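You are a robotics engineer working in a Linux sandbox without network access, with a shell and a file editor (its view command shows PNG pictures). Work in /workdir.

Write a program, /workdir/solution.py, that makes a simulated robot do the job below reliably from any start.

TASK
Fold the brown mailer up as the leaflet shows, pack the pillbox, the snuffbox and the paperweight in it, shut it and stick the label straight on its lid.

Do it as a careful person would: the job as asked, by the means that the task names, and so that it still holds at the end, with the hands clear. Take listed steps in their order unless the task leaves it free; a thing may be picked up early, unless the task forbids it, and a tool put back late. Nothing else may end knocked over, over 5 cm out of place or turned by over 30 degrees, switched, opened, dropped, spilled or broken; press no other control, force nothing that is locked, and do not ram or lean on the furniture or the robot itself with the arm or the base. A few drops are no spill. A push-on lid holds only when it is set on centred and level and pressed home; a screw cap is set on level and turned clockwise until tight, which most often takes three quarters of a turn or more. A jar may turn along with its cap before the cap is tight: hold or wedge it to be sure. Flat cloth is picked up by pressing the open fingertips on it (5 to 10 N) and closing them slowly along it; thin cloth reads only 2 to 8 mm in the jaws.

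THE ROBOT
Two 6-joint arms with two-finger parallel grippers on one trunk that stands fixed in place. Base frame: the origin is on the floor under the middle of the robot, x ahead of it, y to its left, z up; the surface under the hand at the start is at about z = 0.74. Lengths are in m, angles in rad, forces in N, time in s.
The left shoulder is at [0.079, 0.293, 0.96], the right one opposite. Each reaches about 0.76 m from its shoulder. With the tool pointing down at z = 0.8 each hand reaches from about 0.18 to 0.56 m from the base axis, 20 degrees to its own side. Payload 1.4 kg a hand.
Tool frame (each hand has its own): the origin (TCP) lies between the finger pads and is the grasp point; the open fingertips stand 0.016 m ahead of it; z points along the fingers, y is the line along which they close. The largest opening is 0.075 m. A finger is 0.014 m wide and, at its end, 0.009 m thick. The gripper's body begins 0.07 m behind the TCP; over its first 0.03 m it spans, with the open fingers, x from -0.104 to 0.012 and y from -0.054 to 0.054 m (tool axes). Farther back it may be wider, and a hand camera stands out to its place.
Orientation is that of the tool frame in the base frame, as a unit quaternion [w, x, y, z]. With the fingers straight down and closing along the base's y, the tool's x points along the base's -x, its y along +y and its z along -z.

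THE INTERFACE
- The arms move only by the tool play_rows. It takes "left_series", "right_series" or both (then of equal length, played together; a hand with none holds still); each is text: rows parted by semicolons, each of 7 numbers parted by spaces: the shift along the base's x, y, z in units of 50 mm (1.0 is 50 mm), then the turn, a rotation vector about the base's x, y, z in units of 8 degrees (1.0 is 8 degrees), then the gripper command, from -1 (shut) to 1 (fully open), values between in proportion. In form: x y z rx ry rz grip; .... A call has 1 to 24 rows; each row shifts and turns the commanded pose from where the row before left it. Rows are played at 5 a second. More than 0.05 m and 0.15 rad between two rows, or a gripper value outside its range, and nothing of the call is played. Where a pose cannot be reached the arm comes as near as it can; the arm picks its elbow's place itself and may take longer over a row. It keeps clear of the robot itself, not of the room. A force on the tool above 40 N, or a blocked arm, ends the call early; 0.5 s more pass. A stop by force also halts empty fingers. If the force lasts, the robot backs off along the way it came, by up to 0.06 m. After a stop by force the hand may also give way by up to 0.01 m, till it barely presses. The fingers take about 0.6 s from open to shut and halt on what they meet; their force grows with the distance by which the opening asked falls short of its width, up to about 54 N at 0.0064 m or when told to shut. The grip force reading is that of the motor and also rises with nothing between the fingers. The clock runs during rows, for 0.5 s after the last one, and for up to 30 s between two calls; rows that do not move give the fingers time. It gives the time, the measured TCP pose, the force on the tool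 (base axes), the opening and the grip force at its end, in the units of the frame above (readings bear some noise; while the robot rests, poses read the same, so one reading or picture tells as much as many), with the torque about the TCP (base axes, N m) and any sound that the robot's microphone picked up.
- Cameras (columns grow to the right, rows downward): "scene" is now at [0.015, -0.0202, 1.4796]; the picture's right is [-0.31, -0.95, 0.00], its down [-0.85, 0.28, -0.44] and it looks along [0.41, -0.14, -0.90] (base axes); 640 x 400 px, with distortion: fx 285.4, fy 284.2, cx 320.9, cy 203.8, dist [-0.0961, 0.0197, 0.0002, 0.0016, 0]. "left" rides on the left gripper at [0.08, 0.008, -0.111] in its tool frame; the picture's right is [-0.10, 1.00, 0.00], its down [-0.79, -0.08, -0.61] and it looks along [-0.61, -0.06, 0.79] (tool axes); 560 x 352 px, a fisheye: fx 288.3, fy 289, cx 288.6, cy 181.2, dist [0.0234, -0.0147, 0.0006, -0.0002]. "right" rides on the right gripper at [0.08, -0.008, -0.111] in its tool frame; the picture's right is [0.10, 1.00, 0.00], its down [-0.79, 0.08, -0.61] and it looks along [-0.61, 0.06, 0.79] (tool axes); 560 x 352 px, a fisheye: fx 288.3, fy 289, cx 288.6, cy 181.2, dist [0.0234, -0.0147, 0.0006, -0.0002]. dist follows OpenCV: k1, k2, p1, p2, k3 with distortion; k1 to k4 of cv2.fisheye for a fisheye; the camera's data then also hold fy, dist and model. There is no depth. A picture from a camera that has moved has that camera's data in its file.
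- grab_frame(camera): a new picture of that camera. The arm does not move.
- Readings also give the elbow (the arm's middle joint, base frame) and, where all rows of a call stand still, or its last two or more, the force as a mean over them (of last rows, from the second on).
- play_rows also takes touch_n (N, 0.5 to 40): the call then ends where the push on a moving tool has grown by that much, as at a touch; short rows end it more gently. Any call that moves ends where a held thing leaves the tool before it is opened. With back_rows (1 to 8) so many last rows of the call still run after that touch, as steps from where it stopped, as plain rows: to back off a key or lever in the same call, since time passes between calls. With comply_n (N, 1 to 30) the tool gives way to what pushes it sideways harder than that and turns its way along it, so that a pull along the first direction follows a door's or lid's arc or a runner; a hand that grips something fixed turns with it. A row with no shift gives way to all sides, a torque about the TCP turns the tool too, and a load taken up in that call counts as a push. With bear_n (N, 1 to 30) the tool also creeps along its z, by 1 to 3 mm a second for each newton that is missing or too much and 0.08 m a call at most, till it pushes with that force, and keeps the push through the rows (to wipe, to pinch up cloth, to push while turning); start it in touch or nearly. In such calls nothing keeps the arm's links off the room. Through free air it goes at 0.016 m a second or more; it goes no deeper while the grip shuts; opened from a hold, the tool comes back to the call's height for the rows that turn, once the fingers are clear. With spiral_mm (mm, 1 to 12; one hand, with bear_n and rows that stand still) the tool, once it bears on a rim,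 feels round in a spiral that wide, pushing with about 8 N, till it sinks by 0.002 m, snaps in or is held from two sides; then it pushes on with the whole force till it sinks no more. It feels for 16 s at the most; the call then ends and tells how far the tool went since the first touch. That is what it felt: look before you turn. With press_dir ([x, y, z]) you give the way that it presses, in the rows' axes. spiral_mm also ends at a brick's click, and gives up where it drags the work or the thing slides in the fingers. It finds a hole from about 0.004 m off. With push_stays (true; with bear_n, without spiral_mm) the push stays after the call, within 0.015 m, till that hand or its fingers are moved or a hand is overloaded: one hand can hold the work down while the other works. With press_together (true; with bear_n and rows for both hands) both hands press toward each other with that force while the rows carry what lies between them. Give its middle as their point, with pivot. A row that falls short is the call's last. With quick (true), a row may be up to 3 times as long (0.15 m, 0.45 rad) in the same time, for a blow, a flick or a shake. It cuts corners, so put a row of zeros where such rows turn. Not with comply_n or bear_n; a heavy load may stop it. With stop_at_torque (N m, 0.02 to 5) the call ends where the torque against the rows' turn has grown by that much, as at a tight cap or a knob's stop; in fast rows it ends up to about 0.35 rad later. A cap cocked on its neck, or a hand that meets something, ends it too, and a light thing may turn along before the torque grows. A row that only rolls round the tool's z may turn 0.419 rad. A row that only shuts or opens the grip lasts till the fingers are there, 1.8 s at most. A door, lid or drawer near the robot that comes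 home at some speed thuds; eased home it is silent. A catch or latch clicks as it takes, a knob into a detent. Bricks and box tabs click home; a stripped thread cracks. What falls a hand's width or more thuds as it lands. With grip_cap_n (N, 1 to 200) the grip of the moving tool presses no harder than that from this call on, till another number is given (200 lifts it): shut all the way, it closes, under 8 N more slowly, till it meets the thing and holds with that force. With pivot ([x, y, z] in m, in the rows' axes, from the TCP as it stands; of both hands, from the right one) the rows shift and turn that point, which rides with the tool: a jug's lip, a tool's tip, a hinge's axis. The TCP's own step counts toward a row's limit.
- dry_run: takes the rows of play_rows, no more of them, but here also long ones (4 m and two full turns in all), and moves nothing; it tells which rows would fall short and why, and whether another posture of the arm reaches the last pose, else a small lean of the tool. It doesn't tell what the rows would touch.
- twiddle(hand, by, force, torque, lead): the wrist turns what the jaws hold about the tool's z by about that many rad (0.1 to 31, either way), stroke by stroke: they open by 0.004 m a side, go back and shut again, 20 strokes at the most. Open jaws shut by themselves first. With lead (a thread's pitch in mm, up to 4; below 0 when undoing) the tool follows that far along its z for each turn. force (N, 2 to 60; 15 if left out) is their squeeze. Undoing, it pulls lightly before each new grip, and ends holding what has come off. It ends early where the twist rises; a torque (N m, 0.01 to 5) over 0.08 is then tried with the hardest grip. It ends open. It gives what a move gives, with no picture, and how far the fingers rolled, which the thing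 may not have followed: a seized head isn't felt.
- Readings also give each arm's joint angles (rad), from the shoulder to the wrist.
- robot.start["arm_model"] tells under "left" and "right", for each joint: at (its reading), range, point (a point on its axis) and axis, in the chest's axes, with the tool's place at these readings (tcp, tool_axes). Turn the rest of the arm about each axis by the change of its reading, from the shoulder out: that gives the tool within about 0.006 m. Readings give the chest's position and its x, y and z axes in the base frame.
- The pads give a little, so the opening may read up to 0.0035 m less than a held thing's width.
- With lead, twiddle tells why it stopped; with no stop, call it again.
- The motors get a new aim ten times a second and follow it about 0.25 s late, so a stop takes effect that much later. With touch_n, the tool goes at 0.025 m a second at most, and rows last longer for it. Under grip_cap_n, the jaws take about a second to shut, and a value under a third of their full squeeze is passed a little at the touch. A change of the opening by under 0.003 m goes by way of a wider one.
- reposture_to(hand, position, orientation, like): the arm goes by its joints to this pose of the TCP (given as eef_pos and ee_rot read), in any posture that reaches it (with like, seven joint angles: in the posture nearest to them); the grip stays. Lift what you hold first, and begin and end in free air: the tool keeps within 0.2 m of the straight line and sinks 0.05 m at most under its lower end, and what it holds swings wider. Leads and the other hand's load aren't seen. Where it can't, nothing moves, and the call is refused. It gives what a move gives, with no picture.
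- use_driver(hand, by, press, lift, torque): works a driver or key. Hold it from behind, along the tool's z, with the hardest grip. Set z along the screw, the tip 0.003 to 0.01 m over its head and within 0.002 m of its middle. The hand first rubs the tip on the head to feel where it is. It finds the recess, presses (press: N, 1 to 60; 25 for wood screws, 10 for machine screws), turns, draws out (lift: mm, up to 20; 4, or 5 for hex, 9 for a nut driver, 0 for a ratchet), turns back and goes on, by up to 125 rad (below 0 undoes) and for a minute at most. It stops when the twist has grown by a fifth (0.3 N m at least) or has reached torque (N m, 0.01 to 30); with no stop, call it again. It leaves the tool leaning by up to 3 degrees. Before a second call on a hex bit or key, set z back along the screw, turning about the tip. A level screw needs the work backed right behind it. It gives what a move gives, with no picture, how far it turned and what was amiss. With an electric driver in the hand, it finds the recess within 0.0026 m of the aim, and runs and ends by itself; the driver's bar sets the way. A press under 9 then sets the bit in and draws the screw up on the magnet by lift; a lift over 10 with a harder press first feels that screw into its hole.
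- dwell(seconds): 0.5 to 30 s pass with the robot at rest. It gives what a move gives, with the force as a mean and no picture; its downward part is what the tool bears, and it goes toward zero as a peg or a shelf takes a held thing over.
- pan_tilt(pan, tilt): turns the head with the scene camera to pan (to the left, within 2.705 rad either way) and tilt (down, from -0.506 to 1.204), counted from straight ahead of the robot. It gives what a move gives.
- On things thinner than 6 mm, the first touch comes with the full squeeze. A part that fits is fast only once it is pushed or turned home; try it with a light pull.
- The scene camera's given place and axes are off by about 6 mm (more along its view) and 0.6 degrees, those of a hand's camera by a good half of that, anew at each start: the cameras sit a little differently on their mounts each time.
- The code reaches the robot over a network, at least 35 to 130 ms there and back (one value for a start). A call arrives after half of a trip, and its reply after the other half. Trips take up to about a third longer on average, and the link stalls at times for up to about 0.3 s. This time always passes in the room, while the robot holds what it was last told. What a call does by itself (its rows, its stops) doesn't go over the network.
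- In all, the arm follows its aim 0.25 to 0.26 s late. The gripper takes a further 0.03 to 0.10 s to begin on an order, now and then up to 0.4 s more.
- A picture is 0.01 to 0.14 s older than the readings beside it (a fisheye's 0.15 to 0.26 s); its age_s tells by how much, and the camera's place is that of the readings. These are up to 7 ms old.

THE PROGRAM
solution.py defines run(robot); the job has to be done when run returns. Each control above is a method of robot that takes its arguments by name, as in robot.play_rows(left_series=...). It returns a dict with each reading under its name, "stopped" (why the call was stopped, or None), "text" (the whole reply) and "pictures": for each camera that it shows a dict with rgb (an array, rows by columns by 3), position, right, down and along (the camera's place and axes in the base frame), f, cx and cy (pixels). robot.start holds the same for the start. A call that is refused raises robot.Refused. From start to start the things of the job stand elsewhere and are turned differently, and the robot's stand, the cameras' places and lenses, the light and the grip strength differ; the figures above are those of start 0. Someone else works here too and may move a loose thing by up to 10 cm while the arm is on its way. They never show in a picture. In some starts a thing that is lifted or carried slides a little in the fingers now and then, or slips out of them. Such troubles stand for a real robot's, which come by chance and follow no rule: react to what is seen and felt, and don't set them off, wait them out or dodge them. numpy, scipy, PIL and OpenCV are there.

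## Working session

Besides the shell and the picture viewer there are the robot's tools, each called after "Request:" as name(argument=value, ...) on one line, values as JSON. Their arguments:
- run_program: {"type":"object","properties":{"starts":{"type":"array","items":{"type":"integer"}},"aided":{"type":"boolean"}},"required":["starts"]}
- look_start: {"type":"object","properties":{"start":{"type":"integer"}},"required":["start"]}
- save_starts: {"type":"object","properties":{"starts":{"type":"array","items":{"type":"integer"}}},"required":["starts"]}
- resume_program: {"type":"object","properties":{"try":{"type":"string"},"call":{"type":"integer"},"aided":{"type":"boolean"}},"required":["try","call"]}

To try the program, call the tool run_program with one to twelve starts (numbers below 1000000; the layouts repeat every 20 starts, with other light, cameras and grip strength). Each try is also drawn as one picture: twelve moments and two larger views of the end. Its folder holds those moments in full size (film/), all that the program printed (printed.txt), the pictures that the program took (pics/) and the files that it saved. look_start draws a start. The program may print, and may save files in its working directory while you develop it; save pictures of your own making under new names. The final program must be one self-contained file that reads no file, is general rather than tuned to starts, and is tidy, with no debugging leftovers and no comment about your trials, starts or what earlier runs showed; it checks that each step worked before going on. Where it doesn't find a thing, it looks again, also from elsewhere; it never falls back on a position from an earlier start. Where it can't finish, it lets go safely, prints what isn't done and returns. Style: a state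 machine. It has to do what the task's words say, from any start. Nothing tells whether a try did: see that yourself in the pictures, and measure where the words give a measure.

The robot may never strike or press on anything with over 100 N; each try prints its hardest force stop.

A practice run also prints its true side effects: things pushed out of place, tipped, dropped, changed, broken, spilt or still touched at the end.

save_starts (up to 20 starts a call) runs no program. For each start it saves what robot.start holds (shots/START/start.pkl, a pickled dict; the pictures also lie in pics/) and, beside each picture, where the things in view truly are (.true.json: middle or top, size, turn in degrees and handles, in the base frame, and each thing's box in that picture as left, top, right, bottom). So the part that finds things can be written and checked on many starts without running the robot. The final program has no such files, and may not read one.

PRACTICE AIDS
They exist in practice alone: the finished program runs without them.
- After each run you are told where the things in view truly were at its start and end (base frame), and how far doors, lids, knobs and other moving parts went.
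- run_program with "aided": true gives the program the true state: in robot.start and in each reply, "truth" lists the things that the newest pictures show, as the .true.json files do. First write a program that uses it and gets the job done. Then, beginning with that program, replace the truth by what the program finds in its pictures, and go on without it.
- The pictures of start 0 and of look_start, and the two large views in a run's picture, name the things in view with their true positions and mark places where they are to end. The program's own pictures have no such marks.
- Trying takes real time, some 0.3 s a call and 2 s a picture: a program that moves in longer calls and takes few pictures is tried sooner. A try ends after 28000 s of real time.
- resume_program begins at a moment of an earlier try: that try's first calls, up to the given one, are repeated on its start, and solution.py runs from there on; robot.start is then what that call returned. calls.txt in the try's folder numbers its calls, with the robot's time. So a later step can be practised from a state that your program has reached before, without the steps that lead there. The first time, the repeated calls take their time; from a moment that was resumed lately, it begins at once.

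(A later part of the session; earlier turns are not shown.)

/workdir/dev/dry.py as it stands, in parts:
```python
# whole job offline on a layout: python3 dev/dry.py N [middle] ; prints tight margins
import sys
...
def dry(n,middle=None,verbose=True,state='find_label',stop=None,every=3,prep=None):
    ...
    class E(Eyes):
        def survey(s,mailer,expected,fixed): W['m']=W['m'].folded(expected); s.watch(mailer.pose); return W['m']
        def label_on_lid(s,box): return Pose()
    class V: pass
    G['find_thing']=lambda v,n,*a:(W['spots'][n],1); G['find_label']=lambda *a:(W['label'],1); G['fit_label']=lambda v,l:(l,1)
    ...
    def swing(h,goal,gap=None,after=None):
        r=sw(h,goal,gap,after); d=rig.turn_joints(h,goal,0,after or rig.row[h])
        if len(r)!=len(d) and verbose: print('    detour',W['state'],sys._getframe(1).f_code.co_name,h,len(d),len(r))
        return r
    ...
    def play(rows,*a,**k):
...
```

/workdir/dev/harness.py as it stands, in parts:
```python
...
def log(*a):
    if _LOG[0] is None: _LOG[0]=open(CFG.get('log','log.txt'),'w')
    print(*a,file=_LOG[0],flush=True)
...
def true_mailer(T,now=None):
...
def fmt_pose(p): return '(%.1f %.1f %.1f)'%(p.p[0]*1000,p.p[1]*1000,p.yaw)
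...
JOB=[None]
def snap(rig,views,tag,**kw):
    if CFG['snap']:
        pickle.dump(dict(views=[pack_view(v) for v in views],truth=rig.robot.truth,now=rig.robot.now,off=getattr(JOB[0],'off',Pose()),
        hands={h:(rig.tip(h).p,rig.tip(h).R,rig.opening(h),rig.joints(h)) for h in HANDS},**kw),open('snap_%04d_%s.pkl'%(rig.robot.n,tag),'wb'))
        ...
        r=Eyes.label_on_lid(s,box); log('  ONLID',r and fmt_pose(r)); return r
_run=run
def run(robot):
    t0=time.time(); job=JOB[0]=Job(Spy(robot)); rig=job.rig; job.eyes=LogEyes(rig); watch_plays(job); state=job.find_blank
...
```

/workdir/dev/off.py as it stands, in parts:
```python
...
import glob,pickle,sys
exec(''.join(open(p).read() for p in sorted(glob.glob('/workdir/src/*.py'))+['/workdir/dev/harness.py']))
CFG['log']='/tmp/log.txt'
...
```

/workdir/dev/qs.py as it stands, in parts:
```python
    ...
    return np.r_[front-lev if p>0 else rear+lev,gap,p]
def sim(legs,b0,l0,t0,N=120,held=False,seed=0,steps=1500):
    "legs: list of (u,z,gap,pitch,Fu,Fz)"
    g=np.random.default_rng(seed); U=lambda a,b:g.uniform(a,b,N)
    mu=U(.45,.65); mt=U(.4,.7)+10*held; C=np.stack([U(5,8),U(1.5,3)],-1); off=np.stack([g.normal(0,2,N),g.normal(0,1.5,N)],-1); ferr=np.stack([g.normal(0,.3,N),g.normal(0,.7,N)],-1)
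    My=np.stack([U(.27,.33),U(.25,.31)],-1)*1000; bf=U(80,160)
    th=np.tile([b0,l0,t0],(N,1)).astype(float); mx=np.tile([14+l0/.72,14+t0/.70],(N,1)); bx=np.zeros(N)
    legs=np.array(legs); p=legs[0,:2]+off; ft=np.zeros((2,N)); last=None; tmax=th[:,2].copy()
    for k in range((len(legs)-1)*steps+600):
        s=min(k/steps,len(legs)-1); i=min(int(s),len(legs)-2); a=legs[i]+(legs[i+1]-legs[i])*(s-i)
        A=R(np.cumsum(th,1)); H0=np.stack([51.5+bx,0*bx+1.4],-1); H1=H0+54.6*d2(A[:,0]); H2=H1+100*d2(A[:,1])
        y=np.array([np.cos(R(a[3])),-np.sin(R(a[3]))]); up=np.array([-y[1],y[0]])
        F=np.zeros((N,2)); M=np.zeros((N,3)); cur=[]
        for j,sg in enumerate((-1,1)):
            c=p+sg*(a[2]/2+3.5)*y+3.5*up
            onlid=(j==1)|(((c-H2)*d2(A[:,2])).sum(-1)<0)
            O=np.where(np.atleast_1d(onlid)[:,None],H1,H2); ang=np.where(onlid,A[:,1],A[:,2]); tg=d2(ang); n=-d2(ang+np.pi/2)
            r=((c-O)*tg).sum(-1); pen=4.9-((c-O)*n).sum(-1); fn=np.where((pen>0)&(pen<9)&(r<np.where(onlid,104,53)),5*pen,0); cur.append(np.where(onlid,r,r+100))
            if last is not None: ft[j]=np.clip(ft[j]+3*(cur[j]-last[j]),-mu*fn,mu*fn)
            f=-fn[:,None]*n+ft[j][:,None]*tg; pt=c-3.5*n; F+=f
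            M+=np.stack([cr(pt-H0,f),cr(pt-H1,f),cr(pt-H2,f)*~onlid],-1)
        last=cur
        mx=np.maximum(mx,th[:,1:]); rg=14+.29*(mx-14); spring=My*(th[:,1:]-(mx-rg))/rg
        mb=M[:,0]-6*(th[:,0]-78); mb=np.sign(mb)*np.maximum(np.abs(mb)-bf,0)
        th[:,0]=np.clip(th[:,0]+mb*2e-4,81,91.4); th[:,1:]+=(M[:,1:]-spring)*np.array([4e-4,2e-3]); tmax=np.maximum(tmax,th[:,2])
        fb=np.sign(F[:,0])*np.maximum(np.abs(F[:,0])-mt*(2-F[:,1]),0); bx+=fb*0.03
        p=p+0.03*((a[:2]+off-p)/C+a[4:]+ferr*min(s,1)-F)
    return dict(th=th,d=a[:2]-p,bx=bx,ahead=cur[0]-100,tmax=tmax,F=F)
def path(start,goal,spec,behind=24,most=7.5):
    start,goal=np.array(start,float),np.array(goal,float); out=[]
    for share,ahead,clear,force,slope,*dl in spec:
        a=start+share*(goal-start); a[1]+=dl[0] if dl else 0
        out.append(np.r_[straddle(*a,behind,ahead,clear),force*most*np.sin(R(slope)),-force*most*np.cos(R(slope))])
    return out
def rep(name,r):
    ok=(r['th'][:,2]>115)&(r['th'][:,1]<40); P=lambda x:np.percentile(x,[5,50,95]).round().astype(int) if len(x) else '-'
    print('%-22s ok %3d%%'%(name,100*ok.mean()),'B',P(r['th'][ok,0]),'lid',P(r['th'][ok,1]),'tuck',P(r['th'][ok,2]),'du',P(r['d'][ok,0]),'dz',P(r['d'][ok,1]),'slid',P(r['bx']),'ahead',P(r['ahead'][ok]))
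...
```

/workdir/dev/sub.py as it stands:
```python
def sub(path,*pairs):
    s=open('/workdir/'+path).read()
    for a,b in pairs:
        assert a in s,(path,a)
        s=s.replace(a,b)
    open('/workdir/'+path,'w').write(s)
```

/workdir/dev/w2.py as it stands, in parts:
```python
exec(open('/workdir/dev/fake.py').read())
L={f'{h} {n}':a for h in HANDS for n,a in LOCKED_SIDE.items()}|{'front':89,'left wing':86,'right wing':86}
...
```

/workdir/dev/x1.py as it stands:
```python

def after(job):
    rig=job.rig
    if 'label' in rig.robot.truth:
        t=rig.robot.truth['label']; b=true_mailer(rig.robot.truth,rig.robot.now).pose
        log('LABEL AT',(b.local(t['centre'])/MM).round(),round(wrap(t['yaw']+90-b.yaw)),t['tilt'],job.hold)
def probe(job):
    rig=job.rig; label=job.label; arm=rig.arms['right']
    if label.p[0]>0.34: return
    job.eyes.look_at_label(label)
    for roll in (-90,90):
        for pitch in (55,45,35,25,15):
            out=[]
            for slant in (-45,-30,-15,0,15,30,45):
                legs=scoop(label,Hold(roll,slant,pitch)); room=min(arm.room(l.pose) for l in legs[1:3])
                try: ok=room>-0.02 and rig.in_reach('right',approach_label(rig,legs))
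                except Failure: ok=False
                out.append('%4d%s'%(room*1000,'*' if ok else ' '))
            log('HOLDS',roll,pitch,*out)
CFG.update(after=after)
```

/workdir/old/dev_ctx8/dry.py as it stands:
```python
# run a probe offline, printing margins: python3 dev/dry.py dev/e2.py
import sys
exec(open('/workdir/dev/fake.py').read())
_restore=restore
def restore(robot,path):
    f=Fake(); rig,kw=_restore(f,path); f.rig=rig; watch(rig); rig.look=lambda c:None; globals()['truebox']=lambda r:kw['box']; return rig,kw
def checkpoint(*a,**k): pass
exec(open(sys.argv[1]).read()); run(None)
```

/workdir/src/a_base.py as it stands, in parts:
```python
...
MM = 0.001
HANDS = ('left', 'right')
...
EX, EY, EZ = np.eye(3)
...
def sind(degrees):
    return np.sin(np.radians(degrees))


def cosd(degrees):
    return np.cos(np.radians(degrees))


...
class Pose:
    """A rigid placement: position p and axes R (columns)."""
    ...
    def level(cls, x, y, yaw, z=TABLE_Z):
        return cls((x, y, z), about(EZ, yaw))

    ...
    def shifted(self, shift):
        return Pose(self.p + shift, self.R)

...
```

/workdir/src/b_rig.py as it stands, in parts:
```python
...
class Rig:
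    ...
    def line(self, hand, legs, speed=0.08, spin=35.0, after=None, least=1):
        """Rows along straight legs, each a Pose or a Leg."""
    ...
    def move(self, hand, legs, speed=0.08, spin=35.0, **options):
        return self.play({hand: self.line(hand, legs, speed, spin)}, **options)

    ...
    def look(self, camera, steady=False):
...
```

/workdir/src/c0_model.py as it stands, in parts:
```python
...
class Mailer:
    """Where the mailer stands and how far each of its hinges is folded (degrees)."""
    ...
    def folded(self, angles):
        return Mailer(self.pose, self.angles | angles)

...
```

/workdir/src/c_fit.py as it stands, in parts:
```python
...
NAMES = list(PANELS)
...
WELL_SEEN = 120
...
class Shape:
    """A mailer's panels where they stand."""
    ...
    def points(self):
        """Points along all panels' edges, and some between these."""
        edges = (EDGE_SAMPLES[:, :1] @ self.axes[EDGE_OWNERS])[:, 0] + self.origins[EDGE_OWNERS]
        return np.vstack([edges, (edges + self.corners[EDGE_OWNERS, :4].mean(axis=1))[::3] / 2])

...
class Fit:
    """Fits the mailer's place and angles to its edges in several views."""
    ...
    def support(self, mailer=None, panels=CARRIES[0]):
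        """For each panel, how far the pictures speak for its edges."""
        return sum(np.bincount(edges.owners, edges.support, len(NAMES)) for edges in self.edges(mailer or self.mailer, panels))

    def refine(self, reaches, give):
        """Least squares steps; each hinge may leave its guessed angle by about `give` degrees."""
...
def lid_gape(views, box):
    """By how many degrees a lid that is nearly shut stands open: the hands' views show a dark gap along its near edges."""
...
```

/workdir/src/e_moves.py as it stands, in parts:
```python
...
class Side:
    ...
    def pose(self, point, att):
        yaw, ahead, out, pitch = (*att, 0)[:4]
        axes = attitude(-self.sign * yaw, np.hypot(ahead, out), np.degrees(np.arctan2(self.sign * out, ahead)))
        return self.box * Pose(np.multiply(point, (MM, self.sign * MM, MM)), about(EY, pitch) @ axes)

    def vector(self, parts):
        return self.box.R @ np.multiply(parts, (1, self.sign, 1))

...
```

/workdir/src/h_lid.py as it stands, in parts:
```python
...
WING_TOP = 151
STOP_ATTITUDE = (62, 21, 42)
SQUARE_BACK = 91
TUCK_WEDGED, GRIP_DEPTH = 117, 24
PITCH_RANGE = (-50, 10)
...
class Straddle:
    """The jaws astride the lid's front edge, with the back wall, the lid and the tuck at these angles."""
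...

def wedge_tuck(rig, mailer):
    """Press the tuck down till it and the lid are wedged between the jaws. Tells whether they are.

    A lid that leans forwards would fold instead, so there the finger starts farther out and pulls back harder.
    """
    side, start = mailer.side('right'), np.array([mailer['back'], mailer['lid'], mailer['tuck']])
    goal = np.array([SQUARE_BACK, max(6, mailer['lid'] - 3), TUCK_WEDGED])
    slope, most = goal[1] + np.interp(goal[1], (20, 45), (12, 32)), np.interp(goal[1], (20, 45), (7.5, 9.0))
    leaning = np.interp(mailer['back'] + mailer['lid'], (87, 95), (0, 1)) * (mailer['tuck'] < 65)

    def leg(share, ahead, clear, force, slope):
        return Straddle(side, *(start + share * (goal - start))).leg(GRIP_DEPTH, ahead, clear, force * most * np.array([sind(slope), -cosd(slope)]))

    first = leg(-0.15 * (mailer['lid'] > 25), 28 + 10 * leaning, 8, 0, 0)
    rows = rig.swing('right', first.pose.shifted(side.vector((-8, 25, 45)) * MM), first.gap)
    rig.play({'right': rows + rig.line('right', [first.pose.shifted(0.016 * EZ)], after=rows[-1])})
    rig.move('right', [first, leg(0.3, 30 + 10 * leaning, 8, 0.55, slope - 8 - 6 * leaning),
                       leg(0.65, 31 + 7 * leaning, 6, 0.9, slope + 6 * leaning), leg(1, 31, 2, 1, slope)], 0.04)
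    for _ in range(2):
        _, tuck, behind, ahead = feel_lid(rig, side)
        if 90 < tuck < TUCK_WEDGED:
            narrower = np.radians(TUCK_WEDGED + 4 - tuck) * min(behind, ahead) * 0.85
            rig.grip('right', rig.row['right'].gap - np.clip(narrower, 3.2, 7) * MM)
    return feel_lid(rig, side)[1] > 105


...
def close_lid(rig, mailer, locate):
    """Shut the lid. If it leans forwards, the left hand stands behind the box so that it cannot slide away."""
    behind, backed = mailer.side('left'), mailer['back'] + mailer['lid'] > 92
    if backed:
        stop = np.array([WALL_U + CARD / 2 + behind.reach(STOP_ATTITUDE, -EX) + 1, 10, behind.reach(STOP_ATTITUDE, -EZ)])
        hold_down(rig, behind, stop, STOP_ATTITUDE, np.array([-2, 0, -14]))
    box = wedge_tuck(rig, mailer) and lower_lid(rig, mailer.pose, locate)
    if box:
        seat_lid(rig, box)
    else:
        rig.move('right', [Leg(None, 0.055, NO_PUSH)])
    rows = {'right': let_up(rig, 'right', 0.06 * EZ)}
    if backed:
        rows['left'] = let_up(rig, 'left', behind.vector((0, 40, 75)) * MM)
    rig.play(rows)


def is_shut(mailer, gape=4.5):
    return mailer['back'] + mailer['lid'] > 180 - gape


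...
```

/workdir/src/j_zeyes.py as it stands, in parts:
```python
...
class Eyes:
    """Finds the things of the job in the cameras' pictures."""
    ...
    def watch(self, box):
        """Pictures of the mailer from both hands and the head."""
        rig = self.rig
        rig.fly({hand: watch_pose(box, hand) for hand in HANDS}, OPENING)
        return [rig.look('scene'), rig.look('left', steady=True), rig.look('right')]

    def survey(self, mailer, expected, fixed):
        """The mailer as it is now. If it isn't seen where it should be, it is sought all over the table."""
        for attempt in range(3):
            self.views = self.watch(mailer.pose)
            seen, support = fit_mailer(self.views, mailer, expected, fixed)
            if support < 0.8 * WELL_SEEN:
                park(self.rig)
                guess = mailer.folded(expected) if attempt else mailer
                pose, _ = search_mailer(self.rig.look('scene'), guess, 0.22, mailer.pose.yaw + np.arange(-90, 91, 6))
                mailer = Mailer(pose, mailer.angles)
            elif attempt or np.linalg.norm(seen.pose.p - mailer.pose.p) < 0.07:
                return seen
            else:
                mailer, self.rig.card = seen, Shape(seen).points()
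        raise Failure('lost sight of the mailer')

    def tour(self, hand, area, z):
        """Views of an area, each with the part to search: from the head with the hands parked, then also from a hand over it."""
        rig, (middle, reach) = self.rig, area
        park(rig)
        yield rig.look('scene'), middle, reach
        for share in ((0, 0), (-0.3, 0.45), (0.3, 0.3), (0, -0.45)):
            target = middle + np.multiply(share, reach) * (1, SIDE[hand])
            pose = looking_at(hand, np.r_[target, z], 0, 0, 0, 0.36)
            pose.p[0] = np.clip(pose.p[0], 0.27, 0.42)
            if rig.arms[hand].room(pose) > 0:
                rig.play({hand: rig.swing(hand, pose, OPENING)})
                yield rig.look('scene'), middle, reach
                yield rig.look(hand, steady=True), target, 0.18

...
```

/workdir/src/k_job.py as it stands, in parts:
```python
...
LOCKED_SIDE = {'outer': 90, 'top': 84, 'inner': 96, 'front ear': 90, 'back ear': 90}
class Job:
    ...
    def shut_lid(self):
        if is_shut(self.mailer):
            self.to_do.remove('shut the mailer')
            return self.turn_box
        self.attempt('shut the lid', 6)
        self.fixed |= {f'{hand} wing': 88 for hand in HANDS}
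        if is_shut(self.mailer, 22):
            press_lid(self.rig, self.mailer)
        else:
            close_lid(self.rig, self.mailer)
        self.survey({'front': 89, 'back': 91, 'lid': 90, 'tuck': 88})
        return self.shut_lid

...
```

```bash
cd /workdir; python3 - <<'E'
import sys; sys.path.insert(0,'/workdir/dev')
from sub import sub
sub('dev/qs.py',("seed=0,steps=1500)","seed=0,steps=1000,m=.55,ml=.3,mk=.28)"),("mu=U(.45,.65)","mu=m*U(.9,1.1)"),("[U(.27,.33),U(.25,.31)]","[ml*U(.9,1.1),mk*U(.9,1.1)]"))
E
cat > /tmp/q1.py <<'E'
import sys; sys.path.insert(0,'/workdir/dev')
from qs import *
import multiprocessing as mp, io, contextlib
def one(a):
    m,ml,mk=a; o=io.StringIO()
    with contextlib.redirect_stdout(o):
      for st in ((84,1,46),(83,10,42),(82,14,38)):
        g=(91,st[1]+8,124); sl=g[1]+12
        rep('%s %s'%(a,st[1]),sim(path(np.add(st,(-1,2,0)),g,[(0,26,8,0,0),(.3,28,8,.55,sl),(.65,30,6,.9,sl),(1,31,2,1,sl)],27),*st,N=40,m=m,ml=ml,mk=mk))
    return o.getvalue()
with mp.Pool(2) as p: print(''.join(p.map(one,[(m,ml,mk) for m in (.55,.9) for ml,mk in ((.3,.18),(.3,.13),(.15,.13),(.15,.09))])))
E
python3 /tmp/q1.py
```

```text
(0.55, 0.3, 0.18) 1    ok  85% B [84 85 86] lid [ 6  9 13] tuck [117 126 132] du [-17 -13  -7] dz [-6  3  7] slid [0 0 0] ahead [25 38 41]
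(0.55, 0.3, 0.18) 10   ok  22% B [83 84 84] lid [18 21 22] tuck [120 125 129] du [-14 -11  -9] dz [-1  4  5] slid [-1  0  0] ahead [34 37 39]
(0.55, 0.3, 0.18) 14   ok   0% B - lid - tuck - du - dz - slid [-1  0  9] ahead -
(0.55, 0.3, 0.13) 1    ok 100% B [84 84 85] lid [3 5 8] tuck [129 133 138] du [-20 -16 -11] dz [ 4  8 12] slid [0 0 0] ahead [39 42 46]
(0.55, 0.3, 0.13) 10   ok  80% B [83 84 84] lid [13 16 19] tuck [129 132 138] du [-21 -18 -13] dz [ 3  7 10] slid [0 0 0] ahead [39 41 46]
(0.55, 0.3, 0.13) 14   ok  42% B [82 83 83] lid [20 22 28] tuck [121 132 135] du [-20 -17 -10] dz [0 6 8] slid [-1  0  0] ahead [33 41 43]
(0.55, 0.15, 0.13) 1   ok  80% B [84 85 85] lid [ 6 10 17] tuck [123 129 135] du [-16 -11  -4] dz [ 2  7 11] slid [0 0 0] ahead [32 38 43]
(0.55, 0.15, 0.13) 10  ok   7% B [83 83 84] lid [23 23 32] tuck [119 126 130] du [-11  -9  -5] dz [-1  3  8] slid [-1  0 11] ahead [22 35 38]
(0.55, 0.15, 0.13) 14  ok   0% B - lid - tuck - du - dz - slid [-1  0  0] ahead -
(0.55, 0.15, 0.09) 1   ok 100% B [84 84 85] lid [2 6 9] tuck [132 136 141] du [-20 -16 -11] dz [ 7 11 14] slid [0 0 0] ahead [40 43 48]
(0.55, 0.15, 0.09) 10  ok  75% B [82 83 84] lid [14 18 23] tuck [131 135 140] du [-21 -17 -11] dz [ 6  9 13] slid [-1  0  0] ahead [39 42 46]
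(0.55, 0.15, 0.09) 14  ok  25% B [82 82 83] lid [23 29 38] tuck [121 131 135] du [-17 -10  -7] dz [ 1  8 11] slid [-1  0 12] ahead [21 38 42]
(0.9, 0.3, 0.18) 1     ok 100% B [84 84 86] lid [ 9 11 12] tuck [121 125 131] du [-21 -15  -7] dz [-3 -1  2] slid [0 0 0] ahead [27 30 32]
(0.9, 0.3, 0.18) 10    ok  97% B [83 83 84] lid [22 23 26] tuck [118 123 129] du [-18 -12  -7] dz [-5 -2  1] slid [0 0 0] ahead [24 29 31]
(0.9, 0.3, 0.18) 14    ok  75% B [82 83 83] lid [28 30 33] tuck [115 119 124] du [-15 -11  -6] dz [-5 -3  1] slid [0 0 0] ahead [21 27 29]
(0.9, 0.3, 0.13) 1     ok 100% B [84 84 85] lid [4 7 9] tuck [128 133 139] du [-22 -17 -10] dz [1 6 9] slid [0 0 0] ahead [32 38 42]
(0.9, 0.3, 0.13) 10    ok 100% B [83 83 84] lid [14 18 21] tuck [128 133 141] du [-24 -19 -12] dz [-1  5  9] slid [0 0 0] ahead [31 39 42]
(0.9, 0.3, 0.13) 14    ok 100% B [82 83 83] lid [18 23 27] tuck [127 132 141] du [-25 -19 -12] dz [-2  5  8] slid [0 0 0] ahead [28 39 43]
(0.9, 0.15, 0.13) 1    ok 100% B [84 84 85] lid [ 8 13 17] tuck [127 131 139] du [-19 -13  -5] dz [0 4 8] slid [0 0 0] ahead [28 31 37]
(0.9, 0.15, 0.13) 10   ok 100% B [83 83 84] lid [20 26 29] tuck [124 129 139] du [-19 -12  -5] dz [-1  2  7] slid [0 0 0] ahead [25 29 35]
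(0.9, 0.15, 0.13) 14   ok  85% B [82 82 83] lid [31 34 39] tuck [118 125 132] du [-13  -9  -3] dz [-2  1  5] slid [ 0  0 13] ahead [21 25 28]
(0.9, 0.15, 0.09) 1    ok 100% B [84 84 85] lid [ 5  8 11] tuck [132 136 143] du [-22 -16  -9] dz [ 5 10 13] slid [0 0 0] ahead [35 40 44]
(0.9, 0.15, 0.09) 10   ok 100% B [83 83 84] lid [14 18 22] tuck [133 138 145] du [-26 -19 -12] dz [ 4  9 12] slid [0 0 0] ahead [34 41 44]
(0.9, 0.15, 0.09) 14   ok 100% B [82 83 83] lid [18 23 27] tuck [133 138 145] du [-27 -20 -12] dz [ 4  8 12] slid [0 0 0] ahead [34 40 45]
```

```bash
cd /workdir; cat > /tmp/q2.py <<'E'
import sys; sys.path.insert(0,'/workdir/dev')
from qs import *
import multiprocessing as mp, io, contextlib
S=((84,1,46),(83,10,42),(82,14,38),(82,20,36))
def new(k): return (91,6,117),[(0,28+10*k,8,0,0),(.3,30+10*k,8,.55,10-6*k),(.65,31+7*k,6,.9,18+6*k),(1,31,2,1,18)]
V={'new':lambda k:new(k),
 'far':lambda k:((91,6,117),[(0,36,8,0,0),(.3,38,8,.45,8),(.65,37,6,.8,18),(1,31,2,1,18)]),
 'far follow':lambda k:((91,6,117),[(0,36,8,0,0),(.3,38,8,.45,8,5*k),(.65,37,6,.8,18,8*k),(1,31,2,1,18,4*k)]),
 'farther':lambda k:((91,6,117),[(0,38,8,0,0),(.3,42,8,.45,5,3*k),(.65,42,6,.75,18,5*k),(1,31,2,1,18,2*k)]),
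}
def one(a):
    o=io.StringIO()
    with contextlib.redirect_stdout(o):
      for st in S:
        seen=np.add(st,(-1,2,0)); k=np.interp(seen[0]+seen[1],(87,95),(0,1)); g,spec=V[a](k)
        rep('%s %s'%(a,st[1]),sim(path(seen,g,spec),*st,N=100,m=.55,ml=.28,mk=.155))
    return o.getvalue()
with mp.Pool(2) as p: print(''.join(p.map(one,list(V))))
E
python3 /tmp/q2.py
```

```text
new 1                  ok  98% B [84 85 85] lid [ 5  8 10] tuck [117 123 129] du [-17 -12  -8] dz [-1  4 10] slid [0 0 0] ahead [28 35 41]
new 10                 ok  80% B [83 84 84] lid [13 15 17] tuck [115 119 125] du [-9 -6 -2] dz [2 5 9] slid [0 0 0] ahead [28 33 35]
new 14                 ok  24% B [82 83 83] lid [18 20 23] tuck [115 117 121] du [-6 -3  1] dz [3 6 8] slid [0 0 0] ahead [24 29 33]
new 20                 ok   0% B - lid - tuck - du - dz - slid [0 0 0] ahead -
far 1                  ok  99% B [84 85 85] lid [5 7 8] tuck [119 123 129] du [-16 -12  -8] dz [ 3  5 10] slid [0 0 0] ahead [35 38 41]
far 10                 ok  80% B [83 84 84] lid [14 15 17] tuck [115 119 124] du [-9 -6 -2] dz [2 5 8] slid [0 0 0] ahead [28 32 35]
far 14                 ok  13% B [82 82 83] lid [19 20 23] tuck [115 118 121] du [-5 -3  0] dz [3 5 8] slid [0 0 0] ahead [24 28 30]
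far 20                 ok   0% B - lid - tuck - du - dz - slid [0 0 0] ahead -
far follow 1           ok  99% B [84 85 85] lid [5 7 8] tuck [119 123 129] du [-16 -12  -8] dz [ 3  5 10] slid [0 0 0] ahead [35 38 41]
far follow 10          ok  89% B [83 84 84] lid [15 16 18] tuck [116 120 125] du [-10  -7  -4] dz [ 3  5 10] slid [0 0 0] ahead [33 35 37]
far follow 14          ok  64% B [82 83 83] lid [19 20 23] tuck [115 118 123] du [-8 -5 -2] dz [ 4  6 10] slid [0 0 0] ahead [30 33 35]
far follow 20          ok  14% B [81 82 83] lid [23 25 28] tuck [115 117 120] du [-3 -2  2] dz [ 6  9 10] slid [0 0 0] ahead [27 32 34]
farther 1              ok  99% B [84 85 85] lid [4 6 8] tuck [119 124 129] du [-15 -12  -9] dz [ 3  5 10] slid [0 0 0] ahead [37 39 41]
farther 10             ok  91% B [83 84 84] lid [12 14 16] tuck [117 120 125] du [-10  -7  -4] dz [ 3  6 10] slid [0 0 0] ahead [35 37 38]
farther 14             ok  71% B [82 83 83] lid [16 18 20] tuck [116 119 124] du [-8 -5 -2] dz [ 4  6 10] slid [0 0 0] ahead [32 35 37]
farther 20             ok  22% B [81 81 83] lid [21 24 26] tuck [115 117 120] du [-3 -1  3] dz [ 7  9 10] slid [0 0 0] ahead [28 33 35]
```

```bash
cd /workdir; sed -i "s/ok=(r\['th'\]\[:,2\]>115)/ok=(r['th'][:,2]>102)\&(r['ahead']>18)/" dev/qs.py; python3 - <<'E'
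s=open('/tmp/q2.py').read()
a=s.index("V={"); b=s.index("def one")
s=s[:a]+'''V={'new':lambda k,e:new(k),
 'A':lambda k,e:((91,6+.5*e,118),[(0,38,8,0,0),(.3,41,8,.45,6,.2*e),(.65,41,6,.75,18+.5*e,.3*e),(1,31,2,1,18+.5*e)]),
 'B':lambda k,e:((91,6+.8*e,118),[(0,38,8,0,0),(.3,41,8,.45,6,.2*e),(.65,41,6,.75,18+.8*e,.2*e),(1,31,2,1,18+.8*e)]),
 'C':lambda k,e:((91,6+.7*e,118),[(0,36,8,0,0),(.3,40,8,.45,8),(.65,40,6,.75,18+.7*e),(1,31,2,1,18+.7*e)]),
}
'''+s[b:].replace("V[a](k)","V[a](k,max(0,seen[0]+seen[1]-86))")
open('/tmp/q2.py','w').write(s)
E
python3 /tmp/q2.py
```

```text
new 1                  ok  99% B [84 85 85] lid [ 5  8 10] tuck [116 123 129] du [-17 -12  -8] dz [-1  4 10] slid [0 0 0] ahead [27 35 41]
new 10                 ok  99% B [83 84 84] lid [13 15 17] tuck [113 118 124] du [-9 -6 -2] dz [1 5 8] slid [0 0 0] ahead [25 33 36]
new 14                 ok  76% B [82 83 83] lid [18 21 24] tuck [103 112 120] du [-5 -2  2] dz [0 3 8] slid [0 0 0] ahead [21 27 33]
new 20                 ok   3% B [81 82 83] lid [27 28 29] tuck [106 107 110] du [2 2 5] dz [3 4 5] slid [0 0 0] ahead [21 22 24]
A 1                    ok  99% B [84 85 85] lid [5 6 7] tuck [120 124 130] du [-15 -12  -9] dz [ 3  5 10] slid [0 0 0] ahead [37 39 41]
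A 10                   ok  99% B [83 84 84] lid [13 14 17] tuck [118 122 127] du [-13 -10  -7] dz [ 3  5 10] slid [0 0 0] ahead [35 37 39]
A 14                   ok  99% B [82 83 83] lid [17 18 21] tuck [115 121 126] du [-12  -9  -6] dz [2 5 9] slid [0 0 0] ahead [32 36 37]
A 20                   ok  99% B [81 82 83] lid [22 24 27] tuck [112 119 124] du [-11  -8  -4] dz [2 5 9] slid [0 0 0] ahead [29 35 36]
B 1                    ok  99% B [84 85 85] lid [5 6 7] tuck [120 124 130] du [-15 -12  -9] dz [ 3  5 10] slid [0 0 0] ahead [37 39 41]
B 10                   ok  99% B [83 84 84] lid [13 15 17] tuck [119 124 129] du [-15 -12  -9] dz [ 2  5 10] slid [0 0 0] ahead [36 38 40]
B 14                   ok  99% B [82 83 83] lid [18 20 22] tuck [118 123 127] du [-15 -12  -8] dz [2 5 9] slid [0 0 0] ahead [34 37 39]
B 20                   ok  99% B [81 82 83] lid [24 25 28] tuck [117 122 127] du [-15 -12  -9] dz [2 5 8] slid [0 0 0] ahead [33 36 38]
C 1                    ok  99% B [84 85 85] lid [5 6 8] tuck [120 124 130] du [-15 -12  -9] dz [ 3  5 10] slid [0 0 0] ahead [36 38 41]
C 10                   ok  99% B [83 84 84] lid [14 16 18] tuck [119 123 128] du [-15 -11  -8] dz [ 2  5 10] slid [0 0 0] ahead [32 36 39]
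C 14                   ok  99% B [82 83 83] lid [19 21 24] tuck [116 120 126] du [-14 -10  -6] dz [0 4 9] slid [0 0 0] ahead [27 33 37]
C 20                   ok  90% B [82 82 83] lid [25 28 32] tuck [109 117 124] du [-12  -8  -3] dz [-1  3  7] slid [0 0 0] ahead [25 30 35]
```

```bash
cd /workdir; cat > /tmp/q3.py <<'E'
import sys; sys.path.insert(0,'/workdir/dev')
from qs import *
import multiprocessing as mp
def one(st):
    seen=np.add(st,(-1,2,0) if st[1]<25 else (0,0,0)); held=st[1]>25
    if held:
        g=(91,seen[1]+np.interp(seen[1],(15,40),(6,-3)),124); sl=g[1]+np.interp(g[1],(20,45),(12,32))
        rep('old %s'%(st,),sim(path(seen,g,[(-.15,26,8,0,0),(.3,28,8,.55,sl),(.65,30,6,.9,sl),(1,31,2,1,sl)],27,np.interp(g[1],(20,45),(7.5,9.5))),*st,N=100,m=.55,ml=.25,mk=.155,held=held))
    lid=np.interp(seen[0]+seen[1],(86,104,146),(6,20,50)); sl=lid+np.interp(lid,(20,45),(12,32))
    rep('new %s'%(st,),sim(path(seen,(91,lid,118),[(-.15*held,38,8,0,0),(.3,41,8,.45,sl-12),(.65,41,6,.75,sl),(1,31,2,1,sl)]),*st,N=100,m=.55,ml=.28-.03*held,mk=.155,held=held))
with mp.Pool(2) as p: p.map(one,((84,1,46),(88,1,44),(82,14,38),(82,20,36),(91,33,86),(91,38,75)))
E
sed -i "s/&(r\['th'\]\[:,1\]<40)/\&(r['th'][:,1]<55)/" dev/qs.py; python3 /tmp/q3.py
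```

```text
new (88, 1, 44)        ok  99% B [88 89 89] lid [3 4 6] tuck [123 127 132] du [-15 -11  -7] dz [ 3  5 11] slid [0 0 0] ahead [35 38 42]
new (82, 14, 38)       ok  99% B [82 83 83] lid [19 22 24] tuck [116 121 126] du [-14 -10  -6] dz [0 4 9] slid [0 0 0] ahead [27 33 38]
old (91, 38, 75)       ok 100% B [81 81 81] lid [34 39 45] tuck [125 138 146] du [-33 -24 -14] dz [-5  2  7] slid [0 0 0] ahead [25 36 43]
new (91, 38, 75)       ok 100% B [81 81 81] lid [37 39 41] tuck [123 130 136] du [-28 -23 -19] dz [-2  1  5] slid [0 0 0] ahead [37 39 41]
```

```bash
cd /workdir; cat > /tmp/e2.py <<'E'
import sys; sys.path.insert(0,'/workdir/dev')
from sub import sub
s=open('/workdir/src/h_lid.py').read()
a=s.index('def wedge_tuck'); b=s.index('    for _ in range(2):\n        _, tuck, behind')
s=s[:a]+'''def wedge_tuck(rig, mailer):
    """Press the tuck down, far from its hinge, till it and the lid are wedged between the jaws. Tells whether they are."""
    side, start = mailer.side('right'), np.array([mailer['back'], mailer['lid'], mailer['tuck']])
    lid = np.interp(mailer['back'] + mailer['lid'], (86, 104, 146), (6, 20, 50))
    goal, slope = np.array([SQUARE_BACK, lid, TUCK_WEDGED]), np.interp(lid, (6, 20, 50), (18, 32, 72))

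    def leg(share, ahead, clear, force, slope):
        return Straddle(side, *(start + share * (goal - start))).leg(GRIP_DEPTH, ahead, clear, (force * sind(slope), -force * cosd(slope)))

    first = leg(-0.15 * (mailer['lid'] > 25), 38, 8, 0, 0)
    rows = rig.swing('right', first.pose.shifted(side.vector((-8, 25, 45)) * MM), first.gap)
    rig.play({'right': rows + rig.line('right', [first.pose.shifted(0.016 * EZ)], after=rows[-1])})
    rig.move('right', [first, leg(0.3, 41, 8, 3.4, slope - 12), leg(0.65, 41, 6, 5.6, slope), leg(1, 31, 2, 7.5, slope)], 0.04)
'''+s[b:]
open('/workdir/src/h_lid.py','w').write(s)
sub('src/h_lid.py',("TUCK_WEDGED, GRIP_DEPTH = 117, 24","TUCK_WEDGED, GRIP_DEPTH = 118, 24"),("if 90 < tuck < TUCK_WEDGED:","if 90 < tuck < TUCK_WEDGED - 1:"),
 ("STOP_ATTITUDE = (62, 21, 42)","STOP_ATTITUDE = (50, 18, 42)"),("-EX) + 1, 10, behind","-EX) + 1, 20, behind"),
 ("mailer['back'] + mailer['lid'] > 92","mailer['lid'] > 25"),("If it leans forwards, the left","If it is half shut already, the left"),
 ("def is_shut(mailer, gape=4.5)","def is_shut(mailer, gape=2.5)"))
sub('src/j_zeyes.py',("""            elif attempt or np.linalg.norm(seen.pose.p - mailer.pose.p) < 0.07:
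                return seen
""","""            elif attempt or np.linalg.norm(seen.pose.p - mailer.pose.p) < 0.07:
                return seen.folded({'lid': 180 - seen['back'] - lid_gape(self.views[1:], seen.pose)}) if is_shut(seen, NEARLY_SHUT) else seen
"""),("""    def tour(self""",'''    def glance(self, mailer, expected, fixed):
        """The mailer's pose by the head and the left hand, while the right hand is at work on it."""
        fit = Fit([self.rig.look('scene'), self.rig.look('left')], mailer.folded(expected | fixed))
        fit.refine((12, 8, 5, 3), [0.3 if name in fixed else 8 if name in expected else 2 for name in NAMES])
        return fit.mailer.pose if fit.support().sum() > WELL_SEEN / 2 else mailer.pose

    def tour(self'''))
sub('src/h_lid.py',("SQUARE_BACK = 91\n","SQUARE_BACK, NEARLY_SHUT = 91, 22\n"))
sub('src/k_job.py',("if is_shut(self.mailer, 22):","if is_shut(self.mailer, NEARLY_SHUT):"),("close_lid(self.rig, self.mailer)","close_lid(self.rig, self.mailer, lambda angles: self.eyes.glance(self.mailer, angles, self.fixed))"))
sub('dev/harness.py',("    def label_on_lid(s,box):","""    def survey(s,*a):
        r=Eyes.survey(s,*a)
        if is_shut(r,22): log('  GAPE',round(180-r['lid']-r['back']))
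        return r
    def glance(s,mailer,expected,fixed):
        V=[]; lk=s.rig.look; s.rig.look=lambda *a,**k:V.append(lk(*a,**k)) or V[-1]
        r=Eyes.glance(s,mailer,expected,fixed); del s.rig.look; t=true_mailer(s.rig.robot.truth,s.rig.robot.now)
        log('  GLANCE',fmt_pose(mailer.pose),'->',fmt_pose(r),'true',t and fmt_pose(t.pose)); snap(s.rig,V,'glance',before=(mailer.pose,mailer.angles),expected=expected,fixed=fixed); return r
    def label_on_lid(s,box):"""),("_run=run\n","""_feel=feel_lid
def feel_lid(rig,side):
    r=_feel(rig,side)
    if JOB[0]: log('  FELT',np.round(r).astype(int))
    return r
_run=run
"""))
sub('dev/dry.py',("        def label_on_lid(s,box): return Pose()","        def label_on_lid(s,box): return Pose()\n        def glance(s,m,*a): return m.pose"))
E
python3 /tmp/e2.py; python3 dev/build.py dev/harness.py dev/x1.py; sed -n '/^def lower_lid/,/^def seat_lid/p' src/h_lid.py; cat dev/off.py | head -12; time python3 dev/dry.py 0 2>&1 | grep -i "shut\|FAIL\|Error\|Trace\|press_over\|line"; tail -8 dev/dry.py
```

```text
def lower_lid(rig, box, locate):
    """Carry the lid down with the tuck wedged against it, till wings and tuck are in. Gives the box's pose then, or None.

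    The box may slide meanwhile; `locate` finds it, given the angles of lid and tuck.
    """
    side = Side(box, 'right')
    lid, tuck, *tips = feel_lid(rig, side)

    def leg(angle, more):
        push = [np.interp(angle, (20, 45, 68), parts) for parts in ((-1.6, -1.2, 0), (-7.5, -5, -5))] + more * np.array([-0.45, -0.89])
        return Straddle(side, SQUARE_BACK, angle, tuck).leg(*tips, 0, push)._replace(gap=None)

    for goal, enough in ((46, 39), (69, 64)):
        for more in (0, 2.5, 5, 8):
            if lid < enough:
                rig.move('right', [leg(angle, more) for angle in ([goal] if more else np.linspace(lid + 6, goal, 4))], 0.05)
                side = Side(locate({'back': SQUARE_BACK, 'lid': feel_lid(rig, side)[0], 'tuck': tuck + 6}), 'right')
                lid = feel_lid(rig, side)[0]
        if lid < enough:
            return None
    return side.box


def seat_lid(rig, box):
# offline: load src + harness, and a start
import glob,pickle,sys
exec(''.join(open(p).read() for p in sorted(glob.glob('/workdir/src/*.py'))+['/workdir/dev/harness.py']))
CFG['log']='/tmp/log.txt'
def panel_poses(box,a): return Mailer(box,a).panel_poses()
def start(n): return pickle.load(open('/workdir/shots/%d/start.pkl'%n,'rb'))
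import json
def things(n):
    d=json.load(open('/workdir/shots/%d/pics/000_scene.true.json'%n))
    if not isinstance(d,list): d=[v for v in d.values() if isinstance(v,list) and v and isinstance(v[0],dict)][0]
    return {t['name']:t for t in d}
    detour fold_ears press_over right 11 13
    detour fold_ears press_over left 11 13
            if middle is not None: job.middle=middle
    except Failure as e: print('FAILURE',state,e)
    G.update(saved); print('layout',n,'middle %.3f'%job.middle,job.hold,job.to_do)
    return out,low,job
SWINGS={'watch','widen_slot','park','hold_down','find_things','look_closely','look_at_label','find_label','leave_floor','block_box','unblock_box','carry','pack','stick_label'}
if __name__=='__main__' and len(sys.argv)>1 and sys.argv[0].endswith('dry.py'):
    out,low,job=dry(int(sys.argv[1]),float(sys.argv[2]) if len(sys.argv)>2 else None)
    pickle.dump(low,open('/tmp/low%s.pkl'%sys.argv[1],'wb'))
real	0m54.663s
user	0m54.296s
sys	0m0.216s
```

```bash
cd /workdir; cat > /tmp/d1.py <<'E'
exec(open('/workdir/dev/dry.py').read().split("if __name__")[0])
L={f'{h} {n}':a for h in HANDS for n,a in LOCKED_SIDE.items()}|{'front':89,'left wing':86,'right wing':86}
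for box,ang in (((0.392,0,0),dict(back=84,lid=2,tuck=46)),((0.41,0,3),dict(back=88,lid=0,tuck=44)),((0.38,0.03,-3),dict(back=82,lid=15,tuck=38)),((0.375,0,-2),dict(back=91,lid=33,tuck=86)),((0.415,0.0,7),dict(back=91,lid=35,tuck=80))):
    print(box,ang)
    def prep(job,W):
        W['m']=job.mailer=Mailer(Pose.level(*box),L|ang); job.rig.feeder=W['label']*Pose((0.0453,0,-0.0375)); job.rig.card=Shape(job.mailer).points(); W['spots']={}; job.eyes.watch(job.mailer.pose)
    dry(0,None,True,'shut_lid','turn_box',2,prep)
E
python3 /tmp/d1.py 2>&1 | cut -c1-170; grep -a FELT /tmp/log.txt | head -12
```

```text
(0.392, 0, 0) {'back': 84, 'lid': 2, 'tuck': 46}
layout 0 middle 0.000 None ['fold the mailer', 'pack the things', 'stick the label']
(0.41, 0, 3) {'back': 88, 'lid': 0, 'tuck': 44}
shut_lid/wedge_tuck:11                 r.lim 9(j4)
layout 0 middle 0.000 None ['fold the mailer', 'pack the things', 'stick the label']
(0.38, 0.03, -3) {'back': 82, 'lid': 15, 'tuck': 38}
layout 0 middle 0.000 None ['fold the mailer', 'pack the things', 'stick the label']
(0.375, 0, -2) {'back': 91, 'lid': 33, 'tuck': 86}
shut_lid/hold_down:6                   l.card 0(tip/back)
shut_lid/lower_lid:15                  r.block 9(body)
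layout 0 middle 0.000 None ['fold the mailer', 'pack the things', 'stick the label']
(0.415, 0.0, 7) {'back': 91, 'lid': 35, 'tuck': 80}
shut_lid/hold_down:6                   l.card 0(tip/back)
layout 0 middle 0.000 None ['fold the mailer', 'pack the things', 'stick the label']
  FELT [  4 117  23  34]
  FELT [  4 117  23  34]
  FELT [  4 117  23  34]
  FELT [  4 117  23  34]
  FELT [ 46 117  23  34]
  FELT [ 46 117  23  34]
  FELT [ 69 114  23  32]
  FELT [ 69 114  23  32]
  FELT [  6 117  24  33]
  FELT [  6 117  24  33]
  FELT [  6 117  24  33]
  FELT [  6 117  24  33]
```

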